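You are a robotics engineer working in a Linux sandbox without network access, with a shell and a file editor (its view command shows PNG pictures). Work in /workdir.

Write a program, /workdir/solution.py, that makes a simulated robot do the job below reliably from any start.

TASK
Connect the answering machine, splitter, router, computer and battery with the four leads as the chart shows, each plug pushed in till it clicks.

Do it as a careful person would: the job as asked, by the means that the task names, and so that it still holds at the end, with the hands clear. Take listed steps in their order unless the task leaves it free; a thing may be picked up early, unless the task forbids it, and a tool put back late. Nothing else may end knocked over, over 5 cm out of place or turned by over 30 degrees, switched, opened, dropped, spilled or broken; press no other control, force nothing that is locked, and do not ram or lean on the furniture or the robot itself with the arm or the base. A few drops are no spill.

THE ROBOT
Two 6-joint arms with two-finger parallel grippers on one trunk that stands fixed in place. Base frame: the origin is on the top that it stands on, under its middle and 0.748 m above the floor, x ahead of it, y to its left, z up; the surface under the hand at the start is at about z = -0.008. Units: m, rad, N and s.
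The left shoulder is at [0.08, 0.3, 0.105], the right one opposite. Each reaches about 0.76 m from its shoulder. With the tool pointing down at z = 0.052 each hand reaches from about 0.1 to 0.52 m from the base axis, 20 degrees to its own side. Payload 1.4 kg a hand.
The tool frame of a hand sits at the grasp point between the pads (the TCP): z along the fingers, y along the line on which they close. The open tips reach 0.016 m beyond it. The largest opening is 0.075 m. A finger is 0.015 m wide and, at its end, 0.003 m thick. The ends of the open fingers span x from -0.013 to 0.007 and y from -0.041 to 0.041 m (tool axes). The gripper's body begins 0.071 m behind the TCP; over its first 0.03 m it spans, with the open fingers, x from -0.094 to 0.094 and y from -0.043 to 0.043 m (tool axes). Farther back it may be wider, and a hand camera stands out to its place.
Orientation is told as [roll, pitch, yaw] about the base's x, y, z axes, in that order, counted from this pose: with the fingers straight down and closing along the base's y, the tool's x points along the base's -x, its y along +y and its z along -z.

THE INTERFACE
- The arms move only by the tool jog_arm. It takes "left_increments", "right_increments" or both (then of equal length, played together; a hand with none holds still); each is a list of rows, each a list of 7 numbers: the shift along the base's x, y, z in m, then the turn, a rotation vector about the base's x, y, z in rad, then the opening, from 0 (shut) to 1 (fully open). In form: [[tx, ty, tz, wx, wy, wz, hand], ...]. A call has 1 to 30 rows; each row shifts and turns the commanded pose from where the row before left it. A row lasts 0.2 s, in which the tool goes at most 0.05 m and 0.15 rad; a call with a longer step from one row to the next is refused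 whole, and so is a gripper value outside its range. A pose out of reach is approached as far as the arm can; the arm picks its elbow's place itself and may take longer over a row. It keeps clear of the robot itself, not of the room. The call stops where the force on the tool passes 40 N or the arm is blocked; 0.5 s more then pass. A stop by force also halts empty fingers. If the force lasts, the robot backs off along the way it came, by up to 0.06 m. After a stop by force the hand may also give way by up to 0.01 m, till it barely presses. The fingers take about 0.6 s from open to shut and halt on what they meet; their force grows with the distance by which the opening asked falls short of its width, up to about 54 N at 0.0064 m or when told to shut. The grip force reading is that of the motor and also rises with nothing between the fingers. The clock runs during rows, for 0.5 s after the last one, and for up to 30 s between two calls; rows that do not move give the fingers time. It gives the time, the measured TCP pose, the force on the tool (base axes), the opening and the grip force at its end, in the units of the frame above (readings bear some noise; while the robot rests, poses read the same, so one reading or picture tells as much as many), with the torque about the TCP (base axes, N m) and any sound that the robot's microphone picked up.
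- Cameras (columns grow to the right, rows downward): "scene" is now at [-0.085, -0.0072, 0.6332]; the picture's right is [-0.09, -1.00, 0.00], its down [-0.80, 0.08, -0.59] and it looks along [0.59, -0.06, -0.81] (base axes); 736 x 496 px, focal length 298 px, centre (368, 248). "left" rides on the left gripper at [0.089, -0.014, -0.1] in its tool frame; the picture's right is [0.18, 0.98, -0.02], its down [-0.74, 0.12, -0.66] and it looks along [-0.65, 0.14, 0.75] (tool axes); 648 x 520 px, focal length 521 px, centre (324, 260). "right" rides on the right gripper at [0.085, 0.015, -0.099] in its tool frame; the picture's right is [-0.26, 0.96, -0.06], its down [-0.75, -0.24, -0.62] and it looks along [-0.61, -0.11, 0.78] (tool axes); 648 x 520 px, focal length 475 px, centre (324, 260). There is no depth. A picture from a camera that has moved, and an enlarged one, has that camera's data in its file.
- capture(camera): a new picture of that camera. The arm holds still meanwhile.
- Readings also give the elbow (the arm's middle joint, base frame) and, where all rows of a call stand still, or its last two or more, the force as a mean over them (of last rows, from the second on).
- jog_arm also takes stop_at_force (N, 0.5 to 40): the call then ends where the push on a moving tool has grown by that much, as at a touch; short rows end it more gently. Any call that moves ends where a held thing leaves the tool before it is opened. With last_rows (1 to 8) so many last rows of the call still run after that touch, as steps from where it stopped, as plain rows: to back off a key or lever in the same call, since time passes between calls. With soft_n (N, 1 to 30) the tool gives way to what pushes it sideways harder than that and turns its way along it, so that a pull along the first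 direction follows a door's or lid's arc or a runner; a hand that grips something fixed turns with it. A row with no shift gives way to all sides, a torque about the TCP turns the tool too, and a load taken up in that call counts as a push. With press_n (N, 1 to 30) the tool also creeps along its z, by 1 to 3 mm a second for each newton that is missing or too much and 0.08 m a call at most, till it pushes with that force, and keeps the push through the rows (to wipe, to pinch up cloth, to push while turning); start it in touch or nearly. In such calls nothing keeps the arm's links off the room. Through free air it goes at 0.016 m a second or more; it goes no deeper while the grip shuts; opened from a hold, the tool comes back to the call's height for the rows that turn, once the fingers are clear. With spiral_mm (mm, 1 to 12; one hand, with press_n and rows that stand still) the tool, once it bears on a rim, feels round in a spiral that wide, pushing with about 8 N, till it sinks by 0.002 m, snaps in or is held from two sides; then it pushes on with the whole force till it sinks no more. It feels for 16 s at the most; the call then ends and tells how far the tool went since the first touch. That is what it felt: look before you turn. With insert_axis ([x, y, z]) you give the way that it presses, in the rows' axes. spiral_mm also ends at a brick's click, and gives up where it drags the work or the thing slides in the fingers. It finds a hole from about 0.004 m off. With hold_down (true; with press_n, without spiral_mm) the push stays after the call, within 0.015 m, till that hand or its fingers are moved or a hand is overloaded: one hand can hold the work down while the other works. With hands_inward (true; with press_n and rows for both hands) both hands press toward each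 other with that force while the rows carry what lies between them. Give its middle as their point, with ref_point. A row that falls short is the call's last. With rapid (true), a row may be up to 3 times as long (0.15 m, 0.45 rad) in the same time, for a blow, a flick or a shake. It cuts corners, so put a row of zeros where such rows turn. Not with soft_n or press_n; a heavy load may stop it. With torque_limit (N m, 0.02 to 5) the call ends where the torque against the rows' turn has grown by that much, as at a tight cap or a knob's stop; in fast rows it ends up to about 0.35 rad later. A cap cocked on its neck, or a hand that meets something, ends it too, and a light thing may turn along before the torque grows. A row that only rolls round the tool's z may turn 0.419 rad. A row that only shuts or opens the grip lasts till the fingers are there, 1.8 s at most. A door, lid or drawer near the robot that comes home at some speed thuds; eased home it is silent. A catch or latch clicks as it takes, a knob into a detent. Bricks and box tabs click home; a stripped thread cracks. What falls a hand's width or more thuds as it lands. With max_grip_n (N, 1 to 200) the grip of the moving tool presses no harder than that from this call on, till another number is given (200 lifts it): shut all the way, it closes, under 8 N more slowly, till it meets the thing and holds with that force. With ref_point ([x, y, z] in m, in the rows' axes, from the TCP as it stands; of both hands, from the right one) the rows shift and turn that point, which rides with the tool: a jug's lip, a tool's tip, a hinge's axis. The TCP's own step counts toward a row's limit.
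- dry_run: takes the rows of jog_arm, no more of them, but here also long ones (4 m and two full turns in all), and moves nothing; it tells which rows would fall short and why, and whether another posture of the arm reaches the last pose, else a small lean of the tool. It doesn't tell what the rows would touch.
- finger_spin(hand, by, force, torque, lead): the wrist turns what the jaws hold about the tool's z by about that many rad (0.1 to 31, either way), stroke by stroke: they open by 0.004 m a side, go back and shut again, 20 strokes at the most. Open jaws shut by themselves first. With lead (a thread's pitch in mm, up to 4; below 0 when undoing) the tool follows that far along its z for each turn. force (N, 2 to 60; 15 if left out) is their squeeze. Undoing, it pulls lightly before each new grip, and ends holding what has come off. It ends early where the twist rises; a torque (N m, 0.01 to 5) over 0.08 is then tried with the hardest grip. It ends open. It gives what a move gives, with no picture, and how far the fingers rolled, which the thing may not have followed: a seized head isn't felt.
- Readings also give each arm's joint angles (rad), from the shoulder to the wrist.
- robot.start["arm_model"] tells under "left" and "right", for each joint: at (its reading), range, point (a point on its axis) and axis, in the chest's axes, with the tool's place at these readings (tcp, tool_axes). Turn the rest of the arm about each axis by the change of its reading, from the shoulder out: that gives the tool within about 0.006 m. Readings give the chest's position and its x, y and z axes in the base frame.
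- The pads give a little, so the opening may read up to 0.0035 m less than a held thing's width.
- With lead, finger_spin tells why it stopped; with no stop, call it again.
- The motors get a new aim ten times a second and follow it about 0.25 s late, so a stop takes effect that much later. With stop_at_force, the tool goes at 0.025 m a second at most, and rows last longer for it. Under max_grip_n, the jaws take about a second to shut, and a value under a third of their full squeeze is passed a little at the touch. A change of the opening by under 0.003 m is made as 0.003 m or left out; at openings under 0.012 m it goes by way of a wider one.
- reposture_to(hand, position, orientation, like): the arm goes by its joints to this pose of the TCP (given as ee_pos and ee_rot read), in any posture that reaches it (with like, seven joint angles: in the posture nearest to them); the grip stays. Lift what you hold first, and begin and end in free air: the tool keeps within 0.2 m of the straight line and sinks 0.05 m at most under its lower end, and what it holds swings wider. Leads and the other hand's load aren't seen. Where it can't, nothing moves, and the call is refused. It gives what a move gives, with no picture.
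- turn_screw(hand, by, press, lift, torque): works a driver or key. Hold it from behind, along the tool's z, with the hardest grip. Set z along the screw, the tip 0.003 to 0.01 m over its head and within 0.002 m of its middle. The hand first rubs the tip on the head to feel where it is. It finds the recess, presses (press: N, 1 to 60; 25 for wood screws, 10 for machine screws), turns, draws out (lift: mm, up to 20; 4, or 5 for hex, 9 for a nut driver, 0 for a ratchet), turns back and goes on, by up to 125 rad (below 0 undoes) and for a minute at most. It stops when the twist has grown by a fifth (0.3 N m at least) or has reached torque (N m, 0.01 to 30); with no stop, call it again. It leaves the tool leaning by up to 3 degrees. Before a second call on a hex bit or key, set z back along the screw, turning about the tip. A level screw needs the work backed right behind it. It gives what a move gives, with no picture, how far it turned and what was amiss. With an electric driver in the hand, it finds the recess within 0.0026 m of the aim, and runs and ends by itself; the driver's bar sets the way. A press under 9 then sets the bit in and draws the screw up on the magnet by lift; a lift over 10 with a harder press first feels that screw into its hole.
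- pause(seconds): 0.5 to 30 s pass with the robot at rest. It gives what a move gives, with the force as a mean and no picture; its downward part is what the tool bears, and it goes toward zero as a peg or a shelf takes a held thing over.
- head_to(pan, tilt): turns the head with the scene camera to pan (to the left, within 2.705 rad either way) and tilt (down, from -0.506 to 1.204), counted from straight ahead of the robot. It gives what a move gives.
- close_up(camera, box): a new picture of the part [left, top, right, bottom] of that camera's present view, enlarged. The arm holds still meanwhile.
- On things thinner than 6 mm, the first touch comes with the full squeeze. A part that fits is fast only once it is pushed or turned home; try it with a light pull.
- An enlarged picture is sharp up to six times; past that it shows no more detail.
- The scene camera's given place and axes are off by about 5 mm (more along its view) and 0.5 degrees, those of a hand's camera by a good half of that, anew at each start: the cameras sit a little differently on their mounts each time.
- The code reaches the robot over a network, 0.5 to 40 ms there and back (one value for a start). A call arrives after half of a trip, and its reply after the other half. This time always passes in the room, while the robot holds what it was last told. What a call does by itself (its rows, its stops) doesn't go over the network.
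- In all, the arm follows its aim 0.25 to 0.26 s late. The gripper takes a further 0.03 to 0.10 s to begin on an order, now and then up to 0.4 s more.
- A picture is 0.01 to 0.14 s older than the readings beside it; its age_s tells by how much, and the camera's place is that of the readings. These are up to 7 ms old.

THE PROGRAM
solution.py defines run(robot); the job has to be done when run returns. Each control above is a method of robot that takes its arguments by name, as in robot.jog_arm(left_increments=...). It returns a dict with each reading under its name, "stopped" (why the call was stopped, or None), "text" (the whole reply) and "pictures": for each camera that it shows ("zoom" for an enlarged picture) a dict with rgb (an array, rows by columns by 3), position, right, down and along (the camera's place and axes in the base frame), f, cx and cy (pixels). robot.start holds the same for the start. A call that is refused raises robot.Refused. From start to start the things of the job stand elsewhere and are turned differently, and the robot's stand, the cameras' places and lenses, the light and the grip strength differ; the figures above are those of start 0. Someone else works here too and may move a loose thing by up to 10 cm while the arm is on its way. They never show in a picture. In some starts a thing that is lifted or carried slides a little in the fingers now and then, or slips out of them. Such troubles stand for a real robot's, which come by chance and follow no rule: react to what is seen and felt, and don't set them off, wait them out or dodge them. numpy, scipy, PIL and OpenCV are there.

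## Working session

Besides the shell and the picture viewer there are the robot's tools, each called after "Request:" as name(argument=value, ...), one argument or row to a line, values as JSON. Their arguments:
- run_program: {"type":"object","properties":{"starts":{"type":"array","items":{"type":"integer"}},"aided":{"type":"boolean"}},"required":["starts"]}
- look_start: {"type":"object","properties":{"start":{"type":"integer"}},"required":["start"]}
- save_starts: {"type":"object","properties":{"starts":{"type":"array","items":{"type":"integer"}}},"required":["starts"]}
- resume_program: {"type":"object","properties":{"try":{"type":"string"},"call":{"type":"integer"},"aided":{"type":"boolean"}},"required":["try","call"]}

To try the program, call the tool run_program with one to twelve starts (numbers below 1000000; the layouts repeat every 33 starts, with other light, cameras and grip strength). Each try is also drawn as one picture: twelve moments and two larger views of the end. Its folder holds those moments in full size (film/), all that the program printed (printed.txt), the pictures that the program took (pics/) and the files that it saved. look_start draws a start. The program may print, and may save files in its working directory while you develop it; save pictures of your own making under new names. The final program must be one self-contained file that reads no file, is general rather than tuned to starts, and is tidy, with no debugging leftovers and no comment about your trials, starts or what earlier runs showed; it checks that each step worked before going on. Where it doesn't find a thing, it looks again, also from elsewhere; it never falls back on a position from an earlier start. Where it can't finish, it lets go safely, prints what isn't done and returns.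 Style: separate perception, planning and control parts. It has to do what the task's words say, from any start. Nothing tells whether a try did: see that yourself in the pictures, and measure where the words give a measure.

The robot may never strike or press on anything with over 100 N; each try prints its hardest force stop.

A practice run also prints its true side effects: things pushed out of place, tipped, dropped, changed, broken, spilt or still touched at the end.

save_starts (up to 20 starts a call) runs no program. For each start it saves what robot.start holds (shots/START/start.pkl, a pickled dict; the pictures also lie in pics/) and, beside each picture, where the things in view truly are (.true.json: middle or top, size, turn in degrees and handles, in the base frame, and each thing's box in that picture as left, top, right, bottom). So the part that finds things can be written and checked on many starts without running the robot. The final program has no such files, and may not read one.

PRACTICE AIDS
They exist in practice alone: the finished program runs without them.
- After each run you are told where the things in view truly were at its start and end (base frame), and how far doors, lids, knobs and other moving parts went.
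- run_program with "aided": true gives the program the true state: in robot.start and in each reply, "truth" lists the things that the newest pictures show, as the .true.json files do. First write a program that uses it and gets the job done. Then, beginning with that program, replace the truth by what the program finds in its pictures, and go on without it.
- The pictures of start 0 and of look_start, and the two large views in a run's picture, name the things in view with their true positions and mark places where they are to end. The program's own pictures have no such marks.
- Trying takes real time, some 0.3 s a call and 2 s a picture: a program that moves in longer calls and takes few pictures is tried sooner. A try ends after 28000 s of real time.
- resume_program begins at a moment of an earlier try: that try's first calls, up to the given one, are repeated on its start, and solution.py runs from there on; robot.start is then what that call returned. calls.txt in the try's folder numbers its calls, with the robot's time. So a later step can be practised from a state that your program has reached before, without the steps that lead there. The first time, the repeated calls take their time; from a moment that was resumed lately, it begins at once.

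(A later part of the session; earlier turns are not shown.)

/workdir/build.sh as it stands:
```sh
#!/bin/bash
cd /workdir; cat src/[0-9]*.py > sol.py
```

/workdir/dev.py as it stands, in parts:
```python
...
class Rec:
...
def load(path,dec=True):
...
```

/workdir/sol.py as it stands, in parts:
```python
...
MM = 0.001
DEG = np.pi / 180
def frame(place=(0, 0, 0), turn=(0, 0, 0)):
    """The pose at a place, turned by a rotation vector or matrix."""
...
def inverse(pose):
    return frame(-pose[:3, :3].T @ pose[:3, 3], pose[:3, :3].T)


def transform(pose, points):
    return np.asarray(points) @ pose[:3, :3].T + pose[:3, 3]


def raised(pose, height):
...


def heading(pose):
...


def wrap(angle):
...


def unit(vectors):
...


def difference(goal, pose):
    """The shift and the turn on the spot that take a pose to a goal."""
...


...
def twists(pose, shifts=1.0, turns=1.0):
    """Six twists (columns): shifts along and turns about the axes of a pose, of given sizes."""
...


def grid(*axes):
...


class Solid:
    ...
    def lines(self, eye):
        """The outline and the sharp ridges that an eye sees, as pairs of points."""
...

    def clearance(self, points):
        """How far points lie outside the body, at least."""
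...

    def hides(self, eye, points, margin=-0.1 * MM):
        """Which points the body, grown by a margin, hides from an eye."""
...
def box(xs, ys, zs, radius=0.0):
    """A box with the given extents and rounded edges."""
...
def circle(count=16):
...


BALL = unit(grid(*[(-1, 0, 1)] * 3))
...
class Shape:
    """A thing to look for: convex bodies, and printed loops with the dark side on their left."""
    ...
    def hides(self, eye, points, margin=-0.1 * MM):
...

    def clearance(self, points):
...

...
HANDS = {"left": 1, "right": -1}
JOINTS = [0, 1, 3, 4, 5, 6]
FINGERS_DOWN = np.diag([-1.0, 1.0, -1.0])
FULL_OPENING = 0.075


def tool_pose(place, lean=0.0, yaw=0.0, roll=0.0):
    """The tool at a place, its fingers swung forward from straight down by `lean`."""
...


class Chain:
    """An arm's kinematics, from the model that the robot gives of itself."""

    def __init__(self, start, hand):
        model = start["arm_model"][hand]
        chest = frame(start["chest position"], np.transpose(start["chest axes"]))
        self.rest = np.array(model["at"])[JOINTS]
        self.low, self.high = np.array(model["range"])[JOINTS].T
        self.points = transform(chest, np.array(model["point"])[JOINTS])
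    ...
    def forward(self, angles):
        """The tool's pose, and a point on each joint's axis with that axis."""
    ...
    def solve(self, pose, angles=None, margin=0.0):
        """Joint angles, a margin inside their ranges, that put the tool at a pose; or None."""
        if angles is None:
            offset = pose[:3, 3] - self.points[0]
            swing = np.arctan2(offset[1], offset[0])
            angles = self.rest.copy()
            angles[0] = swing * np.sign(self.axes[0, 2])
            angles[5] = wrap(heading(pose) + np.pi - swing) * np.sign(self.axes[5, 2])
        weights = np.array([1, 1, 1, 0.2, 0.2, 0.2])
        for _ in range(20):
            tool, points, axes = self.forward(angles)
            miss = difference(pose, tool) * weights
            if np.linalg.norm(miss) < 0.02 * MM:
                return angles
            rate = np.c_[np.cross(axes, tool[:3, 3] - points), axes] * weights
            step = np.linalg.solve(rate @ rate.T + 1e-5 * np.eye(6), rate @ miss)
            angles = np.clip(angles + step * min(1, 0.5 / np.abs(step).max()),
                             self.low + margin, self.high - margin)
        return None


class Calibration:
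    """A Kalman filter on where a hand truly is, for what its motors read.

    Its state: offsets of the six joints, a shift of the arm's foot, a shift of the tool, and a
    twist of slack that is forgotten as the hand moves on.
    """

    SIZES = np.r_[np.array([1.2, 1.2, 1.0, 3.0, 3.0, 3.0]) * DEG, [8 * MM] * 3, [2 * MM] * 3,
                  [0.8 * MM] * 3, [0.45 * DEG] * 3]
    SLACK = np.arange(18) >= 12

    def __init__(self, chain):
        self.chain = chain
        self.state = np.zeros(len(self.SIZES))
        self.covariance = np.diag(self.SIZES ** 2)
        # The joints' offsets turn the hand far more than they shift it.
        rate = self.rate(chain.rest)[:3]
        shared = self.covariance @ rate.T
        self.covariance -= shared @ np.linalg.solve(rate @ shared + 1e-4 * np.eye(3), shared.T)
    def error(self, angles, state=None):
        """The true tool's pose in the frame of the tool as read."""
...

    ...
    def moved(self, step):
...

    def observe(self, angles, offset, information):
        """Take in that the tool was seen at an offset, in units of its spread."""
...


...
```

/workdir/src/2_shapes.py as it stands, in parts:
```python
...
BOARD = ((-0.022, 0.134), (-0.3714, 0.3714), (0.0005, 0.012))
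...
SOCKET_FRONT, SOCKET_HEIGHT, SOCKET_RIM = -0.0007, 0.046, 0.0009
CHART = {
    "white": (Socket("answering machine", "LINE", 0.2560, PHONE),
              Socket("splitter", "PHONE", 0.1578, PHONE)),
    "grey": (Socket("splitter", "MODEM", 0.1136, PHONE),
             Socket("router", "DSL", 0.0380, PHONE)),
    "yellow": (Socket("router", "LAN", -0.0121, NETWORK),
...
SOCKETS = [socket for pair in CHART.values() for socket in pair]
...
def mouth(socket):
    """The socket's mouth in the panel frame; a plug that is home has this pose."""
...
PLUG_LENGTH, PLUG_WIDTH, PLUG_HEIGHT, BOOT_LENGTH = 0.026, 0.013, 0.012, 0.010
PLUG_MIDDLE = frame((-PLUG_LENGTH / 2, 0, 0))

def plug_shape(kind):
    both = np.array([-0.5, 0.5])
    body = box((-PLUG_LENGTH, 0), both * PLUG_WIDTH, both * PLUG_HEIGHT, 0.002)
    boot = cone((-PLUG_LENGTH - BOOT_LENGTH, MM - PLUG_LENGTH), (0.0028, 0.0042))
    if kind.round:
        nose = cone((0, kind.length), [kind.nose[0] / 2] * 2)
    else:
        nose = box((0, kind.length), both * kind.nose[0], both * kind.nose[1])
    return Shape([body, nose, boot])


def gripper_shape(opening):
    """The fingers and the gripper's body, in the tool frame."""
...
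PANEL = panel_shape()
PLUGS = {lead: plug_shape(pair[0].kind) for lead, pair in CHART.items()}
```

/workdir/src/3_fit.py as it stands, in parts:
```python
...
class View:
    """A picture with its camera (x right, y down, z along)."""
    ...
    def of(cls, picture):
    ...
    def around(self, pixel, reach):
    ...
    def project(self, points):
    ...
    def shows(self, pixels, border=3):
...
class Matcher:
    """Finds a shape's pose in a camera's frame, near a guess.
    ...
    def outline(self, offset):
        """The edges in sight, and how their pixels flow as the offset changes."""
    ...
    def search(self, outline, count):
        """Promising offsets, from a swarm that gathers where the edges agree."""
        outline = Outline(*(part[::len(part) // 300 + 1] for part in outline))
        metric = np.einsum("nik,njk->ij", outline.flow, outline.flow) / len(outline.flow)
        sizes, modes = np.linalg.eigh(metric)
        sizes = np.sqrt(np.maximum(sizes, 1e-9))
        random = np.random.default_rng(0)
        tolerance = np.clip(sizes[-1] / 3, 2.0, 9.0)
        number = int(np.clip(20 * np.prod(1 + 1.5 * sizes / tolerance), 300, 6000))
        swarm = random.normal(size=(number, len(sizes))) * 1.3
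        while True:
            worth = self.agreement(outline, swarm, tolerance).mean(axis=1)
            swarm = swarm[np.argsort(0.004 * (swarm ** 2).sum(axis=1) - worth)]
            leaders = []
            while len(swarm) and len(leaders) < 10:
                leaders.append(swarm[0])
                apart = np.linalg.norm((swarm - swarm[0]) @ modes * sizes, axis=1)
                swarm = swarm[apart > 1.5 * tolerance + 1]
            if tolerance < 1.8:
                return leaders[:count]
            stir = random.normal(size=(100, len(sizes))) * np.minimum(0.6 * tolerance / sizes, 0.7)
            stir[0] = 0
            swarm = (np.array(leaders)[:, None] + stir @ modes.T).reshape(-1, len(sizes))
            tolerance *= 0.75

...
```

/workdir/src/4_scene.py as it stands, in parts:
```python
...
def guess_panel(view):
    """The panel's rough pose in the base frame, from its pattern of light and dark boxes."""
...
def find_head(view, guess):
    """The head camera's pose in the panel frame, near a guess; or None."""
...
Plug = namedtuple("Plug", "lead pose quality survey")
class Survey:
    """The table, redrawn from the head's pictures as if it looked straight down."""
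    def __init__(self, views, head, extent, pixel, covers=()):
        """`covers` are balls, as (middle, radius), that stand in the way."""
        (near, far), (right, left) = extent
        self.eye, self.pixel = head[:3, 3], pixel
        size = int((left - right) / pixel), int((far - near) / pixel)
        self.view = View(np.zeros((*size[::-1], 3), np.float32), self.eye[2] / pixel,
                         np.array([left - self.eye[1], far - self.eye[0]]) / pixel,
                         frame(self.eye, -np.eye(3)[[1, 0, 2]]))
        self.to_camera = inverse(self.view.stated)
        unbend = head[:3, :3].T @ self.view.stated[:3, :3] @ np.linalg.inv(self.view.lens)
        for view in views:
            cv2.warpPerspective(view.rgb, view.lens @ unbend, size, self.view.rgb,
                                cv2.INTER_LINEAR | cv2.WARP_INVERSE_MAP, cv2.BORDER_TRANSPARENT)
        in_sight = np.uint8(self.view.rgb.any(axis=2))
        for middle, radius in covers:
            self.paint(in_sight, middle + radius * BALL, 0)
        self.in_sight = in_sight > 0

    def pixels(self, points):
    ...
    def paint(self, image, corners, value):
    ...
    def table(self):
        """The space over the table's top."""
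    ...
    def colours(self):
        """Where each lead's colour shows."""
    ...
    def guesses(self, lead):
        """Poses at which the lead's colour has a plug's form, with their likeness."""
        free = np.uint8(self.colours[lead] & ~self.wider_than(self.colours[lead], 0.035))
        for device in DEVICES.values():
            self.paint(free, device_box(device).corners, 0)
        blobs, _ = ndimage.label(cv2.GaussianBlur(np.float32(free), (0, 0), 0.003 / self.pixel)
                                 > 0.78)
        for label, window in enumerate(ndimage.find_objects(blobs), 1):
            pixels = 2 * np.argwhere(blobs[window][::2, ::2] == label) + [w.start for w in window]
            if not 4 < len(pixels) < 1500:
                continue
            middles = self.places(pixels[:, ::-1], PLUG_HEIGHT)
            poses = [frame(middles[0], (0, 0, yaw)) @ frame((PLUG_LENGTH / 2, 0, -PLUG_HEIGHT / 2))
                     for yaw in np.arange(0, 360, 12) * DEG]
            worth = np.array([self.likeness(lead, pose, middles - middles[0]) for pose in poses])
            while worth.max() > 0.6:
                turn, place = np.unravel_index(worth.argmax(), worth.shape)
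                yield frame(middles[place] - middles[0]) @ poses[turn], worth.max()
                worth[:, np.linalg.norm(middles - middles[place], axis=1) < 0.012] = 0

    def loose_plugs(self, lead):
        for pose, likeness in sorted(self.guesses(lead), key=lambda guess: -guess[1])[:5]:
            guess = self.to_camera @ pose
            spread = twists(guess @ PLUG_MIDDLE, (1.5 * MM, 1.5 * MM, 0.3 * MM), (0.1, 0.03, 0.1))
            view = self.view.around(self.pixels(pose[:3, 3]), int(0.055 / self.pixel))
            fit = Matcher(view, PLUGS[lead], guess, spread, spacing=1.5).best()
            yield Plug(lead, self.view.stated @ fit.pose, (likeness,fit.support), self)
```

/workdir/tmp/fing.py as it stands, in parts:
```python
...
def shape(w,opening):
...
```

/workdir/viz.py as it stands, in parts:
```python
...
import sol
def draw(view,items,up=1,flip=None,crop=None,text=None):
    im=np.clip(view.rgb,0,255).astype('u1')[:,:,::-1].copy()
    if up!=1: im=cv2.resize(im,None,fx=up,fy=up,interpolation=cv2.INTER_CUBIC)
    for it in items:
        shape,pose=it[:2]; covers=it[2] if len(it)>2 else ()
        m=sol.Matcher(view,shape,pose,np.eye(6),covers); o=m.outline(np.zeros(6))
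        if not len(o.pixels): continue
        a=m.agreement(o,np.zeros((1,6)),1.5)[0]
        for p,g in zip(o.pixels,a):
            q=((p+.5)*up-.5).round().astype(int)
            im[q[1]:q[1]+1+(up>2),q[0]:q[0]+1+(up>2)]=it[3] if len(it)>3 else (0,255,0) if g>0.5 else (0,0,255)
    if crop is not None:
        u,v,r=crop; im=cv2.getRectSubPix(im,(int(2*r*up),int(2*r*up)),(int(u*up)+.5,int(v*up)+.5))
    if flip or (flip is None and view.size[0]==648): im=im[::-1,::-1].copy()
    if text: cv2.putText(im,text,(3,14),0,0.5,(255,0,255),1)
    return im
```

View /workdir/tmp/t.png

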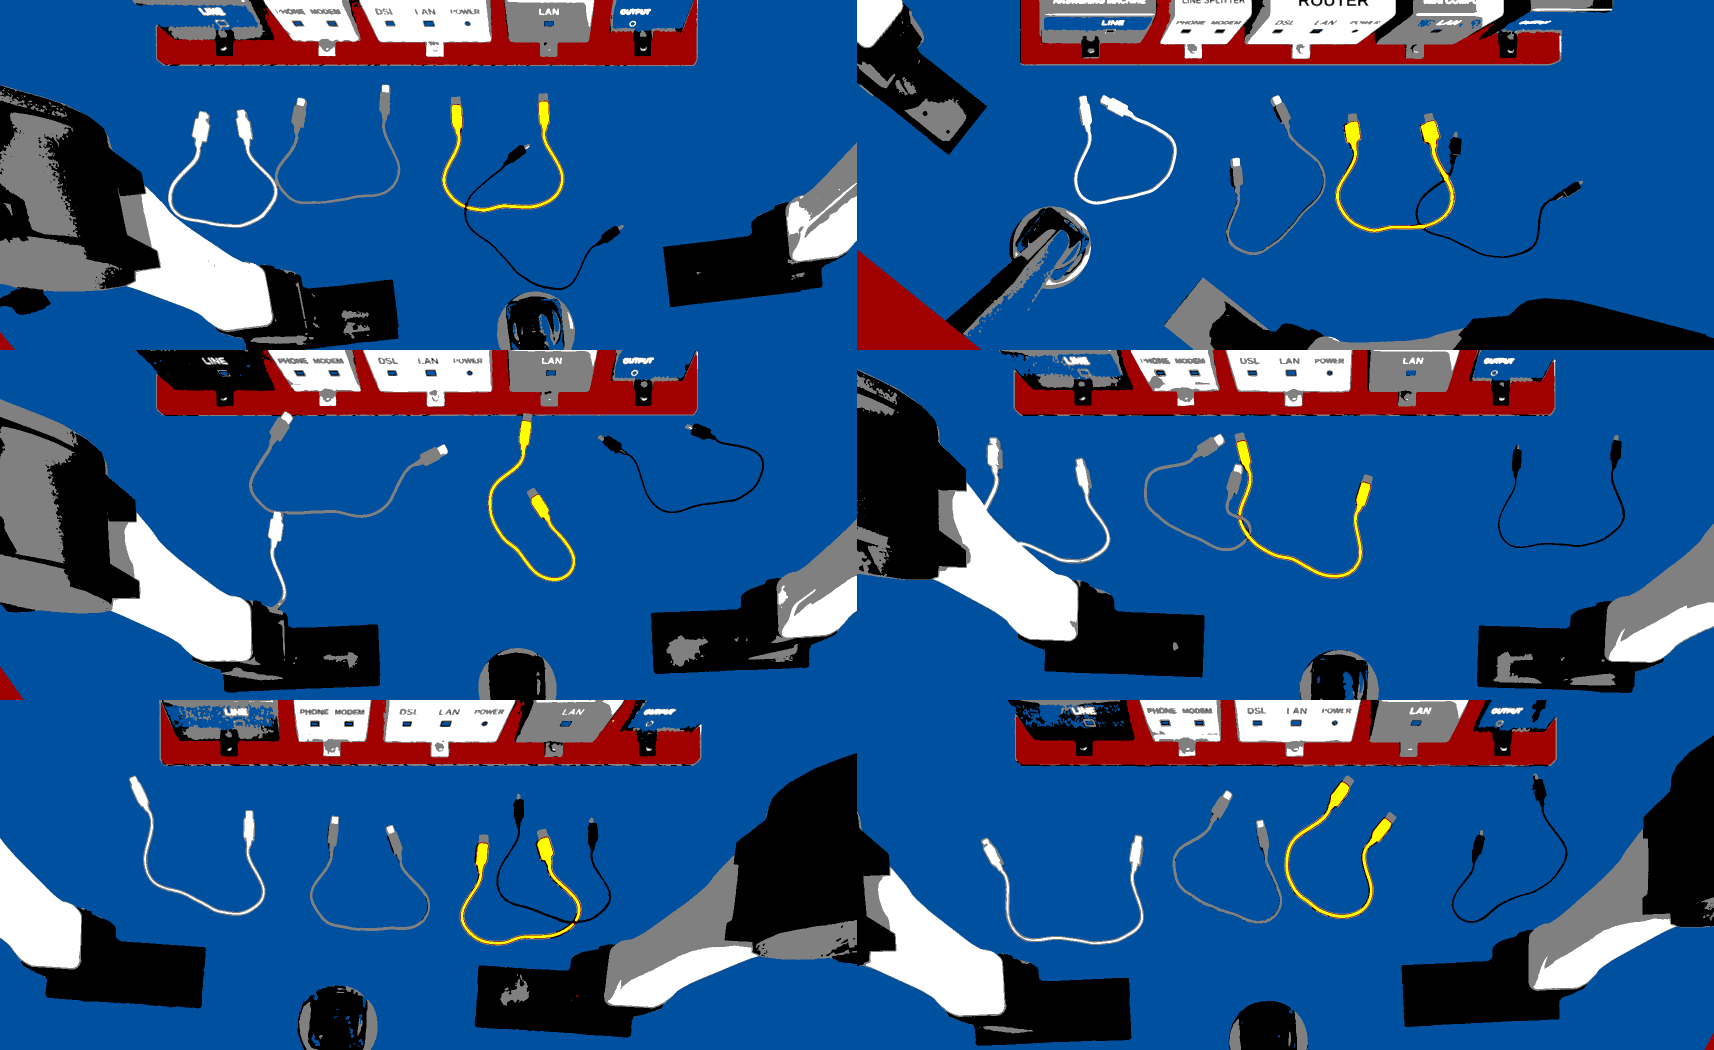

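```bash
cd /workdir && python3 - <<'E'
s=open('src/4_scene.py').read()
s=s.replace('"""`covers` are balls, as (middle, radius), that stand in the way."""','"""`covers` holds the corners of convex bodies that stand in the way."""')
s=s.replace('''        for middle, radius in covers:
            self.paint(in_sight, middle + radius * BALL, 0)''','''        for corners in covers:
            self.paint(in_sight, corners, 0)''')
s=s.replace("axis=1) < 0.012] = 0","axis=1) < 0.014] = 0")
a=s.index('    def loose_plugs')
s=s[:a]+'''    def refine(self, lead, pose, shifts, turns):
        guess = self.to_camera @ pose
        view = self.view.around(self.pixels(pose[:3, 3]), int(0.055 / self.pixel))
        fit = Matcher(view, PLUGS[lead], guess, twists(guess @ PLUG_MIDDLE, shifts, turns),
                      [(PANEL, self.to_camera, 0)], spacing=1.5).best()
        return self.view.stated @ fit.pose, fit.support

    def loose_plugs(self, lead):
        for guess, likeness in sorted(self.guesses(lead), key=lambda pair: -pair[1])[:5]:
            pose, support = self.refine(lead, guess, (1.5 * MM, 1.5 * MM, 0.3 * MM),
                                        (0.1, 0.03, 0.1))
            yield Plug(lead, pose, likeness + support / 2, self)


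def distinct(plugs):
    """The likeliest plugs, no two of them in one place."""
    kept = []
    for plug in sorted(plugs, key=lambda plug: -plug.quality):
        if plug.quality > 1.05 and all(apart(plug.pose, other.pose) > 0.013 for other in kept):
            kept.append(plug)
    return kept


'''
open('src/4_scene.py','w').write(s)
s=open('src/2_shapes.py').read()
s=s.replace('''def plug_shape(kind):''','''def apart(plug, other):
    """The distance between two plugs' middles."""
    return np.linalg.norm(((plug - other) @ PLUG_MIDDLE)[:3, 3])


def lying(x, y, yaw):
    return frame((x, y, PLUG_HEIGHT / 2), (0, 0, yaw))


def plug_shape(kind):''')
open('src/2_shapes.py','w').write(s)
s=open('src/3_fit.py').read()
s=s.replace('''                apart = np.linalg.norm((swarm - swarm[0]) @ modes * sizes, axis=1)
                swarm = swarm[apart > 1.5 * tolerance + 1]''','''                distances = np.linalg.norm((swarm - swarm[0]) @ modes * sizes, axis=1)
                swarm = swarm[distances > 1.5 * tolerance + 1]''')
open('src/3_fit.py','w').write(s)
s=open('src/5_kin.py').read()
s=s.replace('''FULL_OPENING = 0.075
''','''FULL_OPENING = 0.075
STIFFNESS = np.array([80.0, 80.0, 80.0, 10.0, 10.0, 10.0])
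''')
s=s.replace('''class Chain:''','''def attitude(tool):
    """The lean, yaw and roll of a tool's pose."""
    roll, pitch, yaw = Rotation.from_matrix(tool[:3, :3] @ FINGERS_DOWN).as_euler("xyz")
    return np.array([-pitch, yaw, roll])


class Chain:''')
s=s.replace('''        return None


class Calibration''','''        return None

    def straining(self, angles, point, force):
        """Where to aim the tool for the springy joints to push with a force at a point of it."""
        tool, points, axes = self.forward(angles)
        torques = np.cross(axes, transform(tool, point) - points) @ force
        return self.forward(angles + torques / STIFFNESS)[0]

    def bodies(self, angles):
        """The corners of convex bodies that hold the arm."""
        tool, (foot, shoulder, elbow, wrist, knuckle, _), axes = self.forward(angles)
        forearm = elbow + 0.06 * unit(np.cross(wrist - elbow, axes[2]))
        palm, tip, camera = transform(tool, [(-0.044, 0, -0.09), (0, 0, 0), (0.095, 0, -0.11)])
        limbs = [(foot, shoulder, 0.05), (shoulder, elbow, 0.045), (elbow, forearm, 0.068),
                 (forearm, wrist, 0.05), (wrist, knuckle, 0.06), (knuckle, palm, 0.075),
                 (palm, tip, 0.04), (palm, camera, 0.035)]
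        plate = grid(foot[0] + np.array([-0.043, 0.043]), foot[1] + np.array([-0.122, 0.122]), [0])
        return [plate] + [np.r_[a + radius * BALL, b + radius * BALL] for a, b, radius in limbs]


class Calibration''')
open('src/5_kin.py','w').write(s)
E
cat > src/6_plan.py <<'E'
# ======================================================================================
# Planning: grips, routes and the order of work
# ======================================================================================

JAW_GAP = 0.021
LOW_ROUTE, HIGH_ROUTE = 0.08, 0.13
SOCKET_APPROACH = 0.012
FINGER_END = grid((-0.008, 0.007), [0], [0.016])
Step = namedtuple("Step", "arm plug socket grip")


def grip_pose(lean, behind, yaw=0.0):
    """The tool in a plug's frame: fingertips level with its underside, behind its shoulder."""
    tool = tool_pose((0, 0, 0), lean, yaw)
    tips = transform(tool, FINGER_END)
    return frame((-behind - tips[:, 0].mean(), 0, -PLUG_HEIGHT / 2 - tips[:, 2].min())) @ tool


# Only a hand that leans forward keeps off the devices at a socket.  With the other grips a plug
# is first laid where it can be taken like that.
PLUGGING_GRIPS = [grip_pose(0.5, 0.0165), grip_pose(0.42, 0.020), grip_pose(0.6, 0.0145)]
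SHIFTING_GRIPS = [grip_pose(lean, 0.014, yaw)
                  for lean in (0.25, 0.0, 0.5, -0.25, -0.5) for yaw in (0.0, np.pi)]


def hand_points():
    """Points on the hand's edges in the tool frame, and which of them are not on a finger."""
    parts = gripper_shape(JAW_GAP).solids + [box((0.075, 0.11), (-0.03, 0.03), (-0.125, -0.09))]
    ends = np.concatenate([solid.corners[solid.ends] for solid in parts])
    return np.linspace(ends[:, 0], ends[:, 1], 12).reshape(-1, 3)


HAND_POINTS = hand_points()


def room_for_hand(tool):
    """The hand's distance from the panel."""
    points = transform(tool, HAND_POINTS)
    near = points[(points[:, 0] > BOARD[0][0] - 0.03) & (points[:, 2] < 0.12)]
    return PANEL.clearance(near).min(initial=0.03)


def hand_fits(tool, margin=0.0):
    """Whether the hand is off the panel, with its body and camera above the leads."""
    lowest = transform(tool, HAND_POINTS[HAND_POINTS[:, 2] < -0.05])[:, 2].min()
    return lowest > 0.022 and room_for_hand(tool) > margin


def sweep(start, goal, foot):
    """Poses from a start to a goal that keep off the arm's foot and don't wind up its wrist."""
    ends = np.array([start[:3, 3], goal[:3, 3]])
    places = np.linspace(*ends, 9)
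    outward = places[:, :2] - foot[:2]
    radii = np.linalg.norm(outward, axis=1)
    radii = np.maximum(radii, np.minimum(np.linspace(radii[0], radii[-1], 9), 0.24))
    places[:, :2] = foot[:2] + unit(outward) * radii[:, None]
    swings = np.arctan2(outward[:, 1], outward[:, 0])
    attitudes = np.array([attitude(start), attitude(goal)])
    attitudes[:, 1] = wrap(attitudes[:, 1] - swings[[0, -1]])
    return [tool_pose(place, lean, yaw + swing, roll)
            for place, swing, (lean, yaw, roll) in zip(places, swings, np.linspace(*attitudes, 9))]


def route(start, goal, foot):
    """Poses that lead up, across and down to a goal."""
    for height in (LOW_ROUTE, HIGH_ROUTE):
        ends = [raised(pose, max(0.0, height - pose[2, 3])) for pose in (start, goal)]
        across = sweep(*ends, foot)
        if min(map(room_for_hand, across)) > 0.012:
            break
    return across + [goal]


def lookout(grasp):
    """The pose over a grasp from which the hand's camera sees the whole plug."""
    lean, yaw, _ = attitude(grasp)
    pose = tool_pose(grasp[:3, 3] + (0, 0, 0.045), min(lean, 0.3), yaw)
    return pose if room_for_hand(pose) > 0.008 else raised(grasp, 0.035)


def facing(socket, gap):
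    """A plug with its tip that far before a socket."""
    return mouth(socket) @ frame((-socket.kind.length - gap, 0, 0))


def tail(plug):
    return transform(plug, (-PLUG_LENGTH - BOOT_LENGTH - 0.02, 0, 0))


def can_plug(arm, hold, socket, via=()):
    """Whether an arm gets a plug, held like that, home in a socket."""
    home, before = mouth(socket) @ inverse(hold), facing(socket, SOCKET_APPROACH) @ inverse(hold)
    return (hand_fits(home, -1.5 * MM) and arm.reaches(home) and arm.reaches(before)
            and arm.can_visit(*via, before))


def pair_up(plugs, sockets):
    """Give a lead's loose plugs its free sockets, so that its ends don't cross."""
    if len(plugs) < 2:
        return [(plug, min(sockets, key=lambda socket: apart(plug.pose, mouth(socket))))
                for plug in plugs]
    leftward = (plugs[0].pose + plugs[1].pose)[:3, 1] + (0, 1, 0)
    return list(zip(sorted(plugs, key=lambda plug: leftward @ tail(plug.pose)),
                    sorted(sockets, key=lambda socket: socket.y)))


def crowding(plug):
    """How much lies where the fingers come down beside a plug."""
    survey = plug.survey
    beside = grid(np.linspace(-0.028, -0.002, 14), (-0.014, -0.012, -0.01, 0.01, 0.012, 0.014), [0])
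    own = PLUGS[plug.lead].hides(transform(inverse(plug.pose), survey.eye), beside, 2 * MM)
    return (survey.at(survey.clutter, transform(plug.pose, beside)) & ~own).mean()


def drawback(plug, socket, plugs):
    """What speaks against taking this plug next."""
    ys = [other.y for other in CHART[plug.lead]]
    cost = 6 * crowding(plug) + 4 * max(0.0, 1.35 - plug.quality)
    for other in plugs:
        x, y, _ = (other.pose @ PLUG_MIDDLE)[:3, 3]
        if other.lead != plug.lead:
            cost += 0.5 * (x > -0.17 and min(ys) - 0.015 < y < max(ys) + 0.015)
        elif other is not plug:
            cost += 0.3 + 2 * np.linalg.norm(tail(other.pose) - tail(mouth(socket)))
    return cost


def next_step(arms, plugs, free, failures):
    """The best plug, socket, hand and grip to go on with; or None."""
    options = []
    for lead, sockets in CHART.items():
        own = [plug for plug in plugs if plug.lead == lead]
        for plug, socket in pair_up(own, [socket for socket in sockets if socket in free]):
            failed = [step for step in failures if apart(step.plug.pose, plug.pose) < 0.012]
            base = drawback(plug, socket, plugs) + 2 * len(failed)
            for arm, (rank, grip) in itertools.product(
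                    arms, enumerate(PLUGGING_GRIPS + SHIFTING_GRIPS)):
                direct = rank < len(PLUGGING_GRIPS)
                again = sum(step.arm is arm and step.grip is grip for step in failed)
                cost = (base + 0.03 * rank + 0.8 * (not direct) + again
                        + 0.5 * np.linalg.norm(mouth(socket)[:3, 3] - arm.foot))
                options.append((cost, direct, Step(arm, plug, socket, grip)))
    for _, direct, step in sorted(options, key=lambda option: option[0]):
        arm, grasp = step.arm, level(step.plug.pose) @ step.grip
        if hand_fits(grasp, MM) and arm.reaches(grasp) and arm.reaches(lookout(grasp)):
            via = lookout(grasp), grasp
            if (can_plug(arm, inverse(step.grip), step.socket, via) if direct
                    else arm.can_visit(*via)):
                return step
    return None


def level(plug):
    """A plug's pose without its tilt."""
    middle = plug @ PLUG_MIDDLE
    return frame(middle[:3, 3], (0, 0, heading(plug))) @ inverse(PLUG_MIDDLE)


def resting_place(step, hold, anchors):
    """The tool's pose to lay a held plug down, as nearly before its socket as may be; or None."""
    arm, survey, was = step.arm, step.plug.survey, step.plug.pose
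    others = survey.clutter & ~ndimage.binary_dilation(survey.colours[step.plug.lead], iterations=3)
    plot = grid(np.linspace(-0.045, 0.015, 13), np.linspace(-0.018, 0.018, 10), [-0.003])
    ideal = lying(-0.052, step.socket.y, 0.0)
    options = []
    for x, y, yaw in grid(np.arange(-0.045, -0.3, -0.015), np.arange(-0.3, 0.31, 0.015),
                          np.arange(-120, 121, 20) * DEG):
        plug = lying(x, step.socket.y + y, yaw)
        slack = all(np.linalg.norm(tail(plug) - end) < max(0.23, np.linalg.norm(tail(was) - end))
                    for end in anchors)
        if slack:
            options.append((apart(plug, ideal) + 0.4 * apart(plug, was) + 0.1 * abs(yaw)
                            + survey.at(others, transform(plug, plot)).mean(), plug))
    for _, plug in sorted(options, key=lambda option: option[0]):
        tool = plug @ inverse(hold)
        tool = raised(tool, max(0.0, -transform(tool, FINGER_END)[:, 2].min()) + MM)
        if arm.reaches(tool) and hand_fits(tool, 0.003) and arm.can_visit(tool):
            return tool
    return None


def stand_by(arm, swing, radius, table):
    """The hand raised and swung outward, but no farther than the table's top goes."""
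    def place(angle, reach):
        return transform(frame(arm.foot * (1, 1, 0), (0, 0, angle)), (reach, 0, HIGH_ROUTE))

    angle = ahead = heading(arm.base)
    for farther in ahead + arm.side * np.linspace(0, swing, 12):
        if table.clearance(place(farther, radius + 0.08)) > 0.02:
            break
        angle = farther
    return tool_pose(place(angle, radius), 0.3, angle)


E
cat > src/7_arm.py <<'E'
# ======================================================================================
# Control: one arm with its camera
# ======================================================================================


class Setback(Exception):
    """A step did not work; the job takes stock and tries again."""


class Link:
    """The robot, with its newest readings."""

    def __init__(self, robot):
        self.robot = robot
        self.readings = robot.start

    def call(self, control, **arguments):
        try:
            return getattr(self.robot, control)(**arguments)
        except self.robot.Refused as refusal:
            raise Setback(f"{control} was refused: {refusal}") from refusal

    def act(self, control, **arguments):
        self.readings = self.call(control, **arguments)
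        return self.readings

    def look(self, camera):
        return View.of(self.call("capture", camera=camera)["pictures"][camera])

    def look_closely(self, camera, whole, middle, zoom):
        """An enlarged picture around a pixel of the camera's whole view."""
        half = whole.size / zoom / 2
        middle = np.clip(middle, half, whole.size - half)
        window = [int(round(side)) for side in np.r_[middle - half, middle + half]]
        return View.of(self.call("close_up", camera=camera, box=window)["pictures"]["zoom"])


class Arm:
    """Moves a hand to true poses in the panel frame, and learns its errors from the panel."""

    def __init__(self, link, hand, base):
        self.link, self.hand, self.side, self.base = link, hand, HANDS[hand], base
        self.chain = Chain(link.robot.start, hand)
        self.foot = transform(base, self.chain.points[0])
        self.calibration = Calibration(self.chain)
        self.calibrated = False
        self.asked_opening = min(self.read("opening"), FULL_OPENING)
        self.whole_view = link.look(hand)
        self.tool_in_camera = inverse(self.whole_view.stated) @ self.pose_read

    def read(self, name):
        return self.link.readings[f"{self.hand}_{name}"]

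    @property
    def angles(self):
        return np.array(self.read("joint angles"))[JOINTS]

    @property
    def pose_read(self):
        roll, pitch, yaw = self.read("ee_rot")
        return tool_pose(self.read("ee_pos"), -pitch, yaw, roll)

    @property
    def pose(self):
        return self.base @ self.pose_read @ self.calibration.error(self.angles)

    @property
    def to_camera(self):
        return self.tool_in_camera @ inverse(self.pose)

    def reading_for(self, goal):
        """What the motors will read with the hand truly at a goal."""
        reading = inverse(self.base) @ goal @ inverse(self.calibration.error(self.angles))
        for _ in range(2):
            angles = self.chain.solve(reading)
            if angles is None:
                break
            reading = inverse(self.base) @ goal @ inverse(self.calibration.error(angles))
        return reading

    def reaches(self, goal):
        """Whether a pose is well within the joints' ranges, with the camera off the foot."""
        camera = goal @ inverse(self.tool_in_camera)
        outward = goal[:3, 3] - self.foot
        if (np.linalg.norm(camera[:3, 3] - self.foot) < 0.088
                or abs(wrap(attitude(goal)[1] - np.arctan2(outward[1], outward[0]))) > 2.3):
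            return False
        return self.chain.solve(self.reading_for(goal), margin=4 * DEG) is not None

    def rows(self, steps):
        return {f"{self.hand}_increments":
                [[*map(float, step), self.asked_opening / FULL_OPENING] for step in steps]}

    def can_visit(self, *goals):
        """Ask the robot whether it gets to some poses, one after the other."""
        poses = [self.pose]
        for goal in goals:
            poses += route(poses[-1], goal, self.foot)[:-1:2] + [goal]
        readings = [self.pose_read, *map(self.reading_for, poses[1:])]
        steps = map(difference, readings[1:], readings)
        return "fall short" not in self.link.call("dry_run", **self.rows(steps))["text"]

    def jog(self, steps, **options):
        before = self.pose_read
        reply = self.link.act("jog_arm", **self.rows(steps), **options)
        self.calibration.moved(difference(self.pose_read, before))
        return reply

    def move(self, *goals, speed=0.15):
        """Go through some poses, in straight lines."""
        steps, at = [], self.pose_read
        for reading in map(self.reading_for, goals):
            way = difference(reading, at)
            count = 1 + int(max(np.linalg.norm(way[:3]) / (0.2 * speed),
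                                np.linalg.norm(way[3:]) / 0.13))
            steps += [way / count] * count
            at = reading
        for first in range(0, len(steps), 30):
            reply = self.jog(steps[first:first + 30])
            if reply["stopped"]:
                raise Setback(f"the {self.hand} arm was stopped: {reply['stopped']}")

    def travel(self, goal, speed=0.15):
        if np.linalg.norm(difference(goal, self.pose) * (1, 1, 1, 0.2, 0.2, 0.2)) > 0.008:
            self.move(*route(self.pose, goal, self.foot), speed=speed)

    def settle(self, goal, tolerance, tries=6):
        """Work off what friction leaves between the hand and a goal; stop if it is held back."""
        reading, start, asked = self.reading_for(goal), self.pose_read, np.zeros(6)
        for _ in range(tries):
            miss = difference(reading, self.pose_read)
            if (np.all(np.abs(self.base[:3, :3] @ miss[:3]) < tolerance)
                    and np.linalg.norm(miss[3:]) < 0.8 * DEG):
                return
            count = 1 + int(max(np.linalg.norm(miss[:3]) / 0.006, np.linalg.norm(miss[3:]) / 0.06))
            step = miss * (0.8 if count == 1 else 1.0)
            reply = self.jog([step / count] * count + [np.zeros(6)])
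            if reply["stopped"]:
                raise Setback(f"the {self.hand} arm was stopped: {reply['stopped']}")
            asked += step
            strain = asked - difference(self.pose_read, start)
            if np.linalg.norm(strain[:3]) > 0.007:
                self.jog([-strain / (count + 1)] * count)
                return

    def grip(self, opening):
        self.asked_opening = opening
        return self.jog([np.zeros(6)] * 2)

    def fingers(self, margin=1.2 * MM):
        """The gripper, as something that covers part of the hand's pictures."""
        return gripper_shape(self.read("opening")), self.tool_in_camera, margin

    def find_fingers(self):
        """Measure how the camera sits on the hand, from the fingers' outline."""
        view = self.link.look(self.hand)
        guess = inverse(view.stated) @ self.pose_read
        roots = Shape([box((-0.1, 0.02), (-0.1, 0.1), (-0.12, -0.045))]), guess, 0
        fit = Matcher(view, gripper_shape(self.read("opening")), guess,
                      twists(np.eye(4), 3 * MM, 0.25 * DEG), [roots]).best()
        if fit.support > 0.6:
            self.tool_in_camera = fit.pose
        return fit.support > 0.6

    def find_panel(self, covers=()):
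        """Correct the calibration by where the panel shows; tells whether it did."""
        spread = -twists(self.tool_in_camera) @ self.calibration.spread(self.angles)
        fit = Matcher(self.link.look(self.hand), PANEL, self.to_camera, spread,
                      [self.fingers(), *covers]).best()
        found = fit.support > 0.45 and fit.count > 100
        if found:
            self.calibration.observe(self.angles, fit.offset, fit.information / 10)
        return found

    def find_plug(self, lead, guess, spread, zoom):
        """Fit a plug near a guess; guess, spread and the fit's pose are in the tool frame."""
        seen = self.tool_in_camera @ guess
        middle = self.whole_view.project((seen @ PLUG_MIDDLE)[:3, 3])
        view = self.link.look_closely(self.hand, self.whole_view, middle, zoom)
        fit = Matcher(view, PLUGS[lead], seen, twists(self.tool_in_camera) @ spread,
                      [self.fingers(0.3 * MM), (PANEL, self.to_camera, 0)]).best()
        return fit._replace(pose=inverse(self.tool_in_camera) @ fit.pose)


E
cat > src/8_job.py <<'E'
# ======================================================================================
# Control: taking a plug and pushing it home
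# ======================================================================================

PUSHES = (12, 16, 20, 24, 29)
AIMS = np.array([(0, 0), (0, 0), (0, 1), (0, -1), (1, 0), (-1, 0)]) * MM


def calibrate(arm):
    """Let a hand find its own fingers, and then the panel from several sides."""
    arm.calibration = Calibration(arm.chain)
    arm.asked_opening = 0.045
    near = np.clip(arm.foot[1], -0.25, 0.25)
    sights, fingers_found = 0, False
    for x, inward, lean, yaw in ((-0.12, 0.15, 0.1, 0.0), (-0.07, 0.25, 0.45, 0.4),
                                 (-0.06, 0.05, 0.35, -0.2), (-0.07, 0.35, 0.4, 0.2),
                                 (-0.06, 0.15, 0.4, 0.5), (-0.06, -0.05, 0.4, 0.5)):
        pose = tool_pose((x, near - arm.side * inward, 0.105), lean, -arm.side * yaw)
        if arm.reaches(pose) and arm.can_visit(pose):
            arm.travel(pose)
            arm.jog([np.zeros(6)])
            fingers_found = fingers_found or arm.find_fingers()
            sights += fingers_found and arm.find_panel()
            if sights == 3:
                break
    arm.calibrated = sights >= 2
    if not arm.calibrated:
        raise Setback(f"the {arm.hand} camera does not find the devices")


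class Handling:
    """One plug's way from the table into its socket."""

    def __init__(self, step):
        self.step, self.arm, self.lead, self.socket = step, step.arm, step.plug.lead, step.socket
        self.hold = None

    def home_in(self):
        """Bring the open fingers down around the plug, looking at it again on the way."""
        arm, grip, plug = self.arm, self.step.grip, self.step.plug.pose
        spread = twists(plug @ PLUG_MIDDLE, (0.004, 0.003, 0.003), (0.15, 0.08, 0.05))
        arm.asked_opening = JAW_GAP
        arm.travel(lookout(level(plug) @ grip))
        arm.jog([np.zeros(6)])
        arm.find_panel()
        for zoom, height in ((2.0, 0.016), (2.5, 0.0)):
            to_tool = inverse(arm.pose)
            fit = arm.find_plug(self.lead, to_tool @ plug, twists(to_tool) @ spread, zoom)
            if fit.support < 0.42:
                raise Setback(f"the {self.lead} plug is not where the head saw it")
            plug = arm.pose @ fit.pose
            spread = twists(plug @ PLUG_MIDDLE, 1.5 * MM, (0.05, 0.03, 0.02))
            grasp = level(plug) @ grip
            if not hand_fits(grasp, -MM):
                raise Setback(f"there is no room for the hand at the {self.lead} plug")
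            arm.settle(raised(grasp, height), 1.0 * MM)
        return inverse(arm.pose) @ plug

    def take(self):
        hold = self.home_in()
        if apart(self.step.grip @ hold, np.eye(4)) > 0.007:
            raise Setback(f"the fingers did not get down around the {self.lead} plug")
        self.arm.grip(0.0)
        if self.arm.read("opening") < 0.008:
            raise Setback(f"the fingers missed the {self.lead} plug")
        x, _, z = (self.step.grip @ hold @ PLUG_MIDDLE)[:3, 3]
        pitch = -np.arcsin((self.step.grip @ hold)[2, 0])
        self.hold = inverse(self.step.grip) @ frame((x, 0, z), (0, pitch, 0)) @ inverse(PLUG_MIDDLE)
        self.arm.move(raised(self.arm.pose, 0.025), speed=0.05)
        self.check_hold()

    def check_hold(self):
        """See how the plug sits in the fingers now."""
        if self.arm.read("opening") < 0.008:
            raise Setback(f"the {self.lead} plug slipped out of the fingers")
        for doubt in (1, 3):
            spread = twists(self.hold @ PLUG_MIDDLE, (1.5 * MM, 0.5 * MM, MM), (0.02, 0.05, 0.015))
            fit = self.arm.find_plug(self.lead, self.hold, doubt * spread, 3.0)
            if fit.support > 0.45:
                self.hold = fit.pose
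                return
        raise Setback(f"the {self.lead} plug does not show between the fingers")

    def cover(self):
        return PLUGS[self.lead], self.arm.tool_in_camera @ self.hold, MM

    def line_up(self, aim):
        """Set the plug's tip right before the socket."""
        arm = self.arm
        goal = frame((0, *aim)) @ facing(self.socket, 0.003)
        arm.jog([np.zeros(6)])
        for _ in range(4):
            if not arm.find_panel([self.cover()]):
                arm.calibrated = False
                raise Setback(f"the {arm.hand} camera does not find the socket")
            self.check_hold()
            if np.all(np.abs(difference(goal, arm.pose @ self.hold)[:3]) < (0.002, 5e-4, 5e-4)):
                return
            arm.settle(goal @ inverse(self.hold), (0.001, 3.5e-4, 3.5e-4))

    def gap(self):
        """How far the held plug is from home, by a picture of the devices."""
        arm = self.arm
        fit = Matcher(arm.link.look(arm.hand), PANEL, arm.to_camera,
                      twists(arm.tool_in_camera, 2 * MM, DEG), [arm.fingers(), self.cover()]).best()
        return SOCKET_FRONT - (inverse(fit.pose) @ arm.tool_in_camera @ self.hold)[0, 3]

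    def push(self):
        """Push straight in, harder step by step; tells whether the plug clicked."""
        arm = self.arm
        home = arm.reading_for(frame((SOCKET_FRONT - (arm.pose @ self.hold)[0, 3], 0, 0))
                               @ arm.pose)
        angles = arm.chain.solve(home, arm.angles)
        if angles is None:
            raise Setback("the socket is out of reach")
        aimed, sounds = arm.pose_read, []

        def press(force):
            nonlocal aimed
            aim = arm.chain.straining(angles, self.hold[:3, 3], force * arm.base[0, :3])
            way = difference(aim, aimed)
            count = 2 + int(np.linalg.norm(way[:3]) / 0.012)
            reply = arm.jog([way / count] * count + [np.zeros(6)])
            aimed = arm.pose_read if reply["stopped"] else aim
            sounds.append(str(reply.get("heard")))
            return not reply["stopped"] and arm.read("opening") > 0.008

        def clicked():
            return any("snap" in sound or "click" in sound for sound in sounds)

        going = press(0) and press(7)
        if going and self.gap() < self.socket.kind.length - 1.5 * MM:
            for force in PUSHES:
                going = going and (clicked() or press(force))
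        if going or not arm.link.readings["stopped"]:
            press(0)
        return clicked()

    def back_out(self):
        self.arm.move(facing(self.socket, SOCKET_APPROACH) @ inverse(self.hold), speed=0.03)

    def plug_in(self):
        arm = self.arm
        arm.travel(facing(self.socket, SOCKET_APPROACH) @ inverse(self.hold), speed=0.08)
        for aim in AIMS:
            self.line_up(aim)
            clicked = self.push()
            if clicked and self.gap() < 2.5 * MM:
                return self.let_go()
            self.back_out()
        raise Setback(f"the {self.lead} plug does not go into {self.socket.label}")

    def lay_down(self, anchors):
        place = resting_place(self.step, self.hold, anchors)
        if place is None:
            place = level(self.step.plug.pose) @ self.step.grip
        self.arm.travel(raised(place, 0.008), speed=0.08)
        self.arm.settle(place, 1.5 * MM, tries=3)
        self.let_go()

    def let_go(self):
        self.arm.grip(max(JAW_GAP, self.arm.read("opening") + 0.006))
        self.hold = None
        self.arm.move(raised(self.arm.pose, 0.025), speed=0.05)


# ======================================================================================
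# The job
# ======================================================================================

WORK_AREA = ((-0.42, 0.07), (-0.6, 0.6))
STANCES = ((1.6, 0.26), (0.0, 0.26), (0.8, 0.3), (1.9, 0.34))
MOST_ROUNDS = 40


class Job:
    def __init__(self, robot):
        self.link = Link(robot)
        self.free = set(SOCKETS)
        self.failures = []
        self.arms, self.head, self.base, self.table = [], None, None, None

    def find_panel(self):
        """Turn the head to the devices, and find where the robot stands before them."""
        pan = self.link.readings["head pan, tilt"][0] / 2
        for turn in (0.0, 0.3, -0.3, 0.7, -0.7):
            self.link.act("head_to", pan=pan + turn, tilt=1.0)
            self.link.act("pause", seconds=0.5)
            view = self.link.look("scene")
            self.head = find_head(view, inverse(guess_panel(view)) @ view.stated)
            if self.head is not None:
                panel = view.stated @ inverse(self.head)
                self.base = inverse(frame(panel[:3, 3], (0, 0, heading(panel))))
                self.table = Survey([view], self.head, ((-0.7, 0.4), (-1.1, 1.1)), 0.003).table()
                return
        raise Setback("the devices are not in sight")

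    def clear_hands(self, stance=STANCES[0]):
        for arm in sorted(self.arms, key=lambda arm: arm.pose[2, 3]):
            arm.travel(stand_by(arm, *stance, self.table), speed=0.2)

    def survey(self, leads):
        """Look closely at the table before the sockets of some leads."""
        whole = self.link.look("scene")
        head = find_head(whole, self.head)
        self.head = self.head if head is None else head
        ys = [socket.y for lead in leads for socket in CHART[lead]]
        area = grid(np.linspace(-0.36, 0.06, 15), np.linspace(min(ys) - 0.3, max(ys) + 0.3, 40), [0])
        unseen = whole.project(transform(inverse(self.head), area))
        unseen, views, zoom = unseen[whole.shows(unseen)], [whole], 1000 / whole.focal
        while len(unseen):
            covered = np.all(np.abs(unseen[:, None] - unseen) < whole.size / zoom / 2, axis=2)
            best = (covered @ (1 / covered.sum(axis=0) ** 2)).argmax()
            views.append(self.link.look_closely("scene", whole, unseen[best], zoom))
            unseen = unseen[~covered[best]]
        pole = np.c_[np.r_[0.058 * circle(), 0.03 * circle()], np.repeat((0, 0.3), 16)]
        bodies = [pole] + [body for arm in self.arms for body in arm.chain.bodies(arm.angles)]
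        return Survey(views, self.head, WORK_AREA, 0.7 * MM,
                      [transform(self.base, body) for body in bodies])

    def take_stock(self):
        """The loose plugs; while some are missing, the arms make way and the head looks again."""
        wanted = {lead: len(self.free & set(pair)) for lead, pair in CHART.items()}
        missing, seen = [lead for lead in CHART if wanted[lead]], []
        for stance in STANCES:
            self.clear_hands(stance)
            survey = self.survey(missing)
            seen = distinct(seen + [plug for lead in missing for plug in survey.loose_plugs(lead)])
            missing = [lead for lead in missing if wanted[lead]
                       > sum(plug.lead == lead and plug.quality > 1.2 for plug in seen)]
            if not missing:
                break
        self.clear_hands()
        return [plug for lead in CHART
                for plug in [plug for plug in seen if plug.lead == lead][:wanted[lead]]]

    def carry_out(self, step):
        anchors = [tail(mouth(socket)) for socket in set(CHART[step.plug.lead]) - self.free]
        handling = Handling(step)
        try:
            if not step.arm.calibrated:
                calibrate(step.arm)
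            handling.take()
            if can_plug(step.arm, handling.hold, step.socket):
                handling.plug_in()
                self.free.remove(step.socket)
        finally:
            self.failures.append(step)
            if handling.hold is not None and step.arm.read("opening") > 0.002:
                handling.lay_down(anchors)
            elif step.arm.asked_opening == 0:
                handling.let_go()

    def work(self):
        self.find_panel()
        self.arms = [Arm(self.link, hand, self.base) for hand in HANDS]
        stuck = 0
        for _ in range(MOST_ROUNDS):
            if not self.free or stuck == 2:
                break
            try:
                step = next_step(self.arms, self.take_stock(), self.free, self.failures)
                stuck = 0 if step else stuck + 1
                if step:
                    self.carry_out(step)
            except Setback as setback:
                print(f"Trying again, as {setback}.")
        self.clear_hands()


def run(robot):
    job = Job(robot)
    try:
        job.work()
    except Setback as setback:
        print(f"Giving up, as {setback}.")
    for lead, pair in CHART.items():
        for socket in pair:
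            if socket in job.free:
                print(f"Not done: the {lead} lead is not in {socket.label} of the {socket.device}.")
    if not job.free:
        print("All four leads are plugged in.")
E
cat > hooks.py <<'E'
"""dev only: logs calls and fits, saves overlays"""
import sys,os,cv2,time,numpy as np,sol,viz,dev
from sol import *
np.set_printoptions(precision=1,suppress=True,linewidth=220)
LOG=None
def log(*a): print(*a,file=LOG)
def fmt(T):
    return f"{T[:3,3]*1000} {Rotation.from_matrix(T[:3,:3]).as_euler('xyz',degrees=True)}"
J=[1,92,cv2.IMWRITE_JPEG_SAMPLING_FACTOR,cv2.IMWRITE_JPEG_SAMPLING_FACTOR_444]
def after(owner,name):
    def deco(g):
        if not hasattr(owner,name): return
        f=getattr(owner,name)
        def w(*a,**k):
            r=f(*a,**k); g(r,*a,**k); return r
        setattr(owner,name,w)
    return deco
def install(robot):
    global LOG
    LOG=open('log.txt','w',buffering=1); sys.stdout=LOG; os.makedirs('dbg',exist_ok=True)
    rec=dev.Rec(robot)
    @after(Arm,'jog')
    def _(r,s,steps,**o):
        h=s.hand
        ex={k:v for k,v in r.items() if not k.startswith(('left_','right_','left joints','right joints','chest','head','text','truth','pict','time_s','stops so','stopped in')) and v is not None}
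        log(f"   #{rec.n} {r['time_s']} {h[0]} d{np.sum(steps,0)[:3]*1000}",fmt(s.pose@frame(turn=FINGERS_DOWN)),'F',np.array(r[h+'_force']),'op',round(r[h+'_opening']*1000,1),o or '',ex or '')
    @after(Matcher,'best')
    def _(f,s,*a,**k):
        name='panel' if s.shape is PANEL else 'grip' if len(s.shape.solids)==5 else 'plug'
        if s.view.size[0]<400: return
        log(f"  fit#{rec.n} {name} sup {f.support:.2f} n {f.count} off {f.offset}")
        crop=None; up=1
        if name=='plug':
            c=transform(f.pose,(-.012,0,0)); r=0.03*s.view.focal/c[2]; crop=(*np.clip(s.view.project(c),0,s.view.size-1),r); up=150/r
        cv2.imwrite(f'dbg/{rec.n:04d}_{name}.jpg',viz.draw(s.view,[(s.shape,f.pose,s.covers)],up=up,crop=crop,flip=s.view.size[0]!=736 or name=='plug',text=f'{rec.n} {f.support:.2f}'),J)
    surveys=[]
    @after(Job,'survey')
    def _(r,*a,**k): surveys.append(r)
    @after(sol,'distinct')
    def _(r,plugs):
        S=surveys[-1]
        log(f' seen#{rec.n}',[(p.lead[0],round(float(p.quality),2)) for p in r])
        cv2.imwrite(f'dbg/{rec.n:04d}_top.jpg',viz.draw(View(S.view.rgb*(.6+.4*S.in_sight[...,None]),S.view.focal,S.view.centre,S.view.stated),[(PLUGS[p.lead],S.to_camera@p.pose,(),(0,0,255)) for p in r],flip=False,text=str(rec.n),agree=False),J)
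    @after(sol,'next_step')
    def _(r,*a,**k):
        log(f'STEP#{rec.n} cpu {time.process_time():.0f}',r and (r.arm.hand,r.plug.lead,r.socket.label,fmt(r.plug.pose),'grip',attitude(r.grip)[:2].round(2).tolist()))
    @after(Handling,'check_hold')
    def _(r,s,*a,**k): log(' hold',fmt(s.step.grip@s.hold),'at',fmt(inverse(facing(s.socket,0))@s.arm.pose@s.hold))
    @after(Handling,'home_in')
    def _(r,s): log(' hold0',fmt(s.step.grip@r),'plug',fmt(s.arm.pose@r))
    @after(Handling,'gap')
    def _(r,s): log(' gap',round(r*1000,1))
    @after(Handling,'push')
    def _(r,s,*a): log('PUSH',s.lead,r)
    @after(sol,'resting_place')
    def _(r,step,hold,*a): log('LAY',None if r is None else fmt(r@hold))
    @after(Link,'call')
    def _(r,s,c,**k):
        if c=='dry_run' and 'short' in r['text']: log('  dry',r['text'][:130])
    return rec
E
sed -i 's/def draw(view,items,up=1,flip=None,crop=None,text=None)/def draw(view,items,up=1,flip=None,crop=None,text=None,agree=True)/; s/a=m.agreement(o,np.zeros((1,6)),1.5)\[0\]/a=m.agreement(o,np.zeros((1,6)),1.5)[0] if agree else np.ones(len(o.pixels))/' viz.py
cat > devsol.py <<'E'
import sys; sys.path.insert(0,'/workdir')
import hooks, sol
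def run(robot):
    sol.MOST_ROUNDS=16
    sol.run(hooks.install(robot))
E
cp devsol.py solution.py; ./build.sh; python3 -c "import sol"; df -h /workdir | tail -1; du -sh runs; python3 -c "
import dev
for n,k,r in dev.load('runs/010_start0'):
    if n=='close_up': print(r['pictures']['zoom']['rgb'].shape); break"
```

```text
/dev/vda        252G  2.2G   79G   3% /
498M	runs
(520, 648, 3)
```

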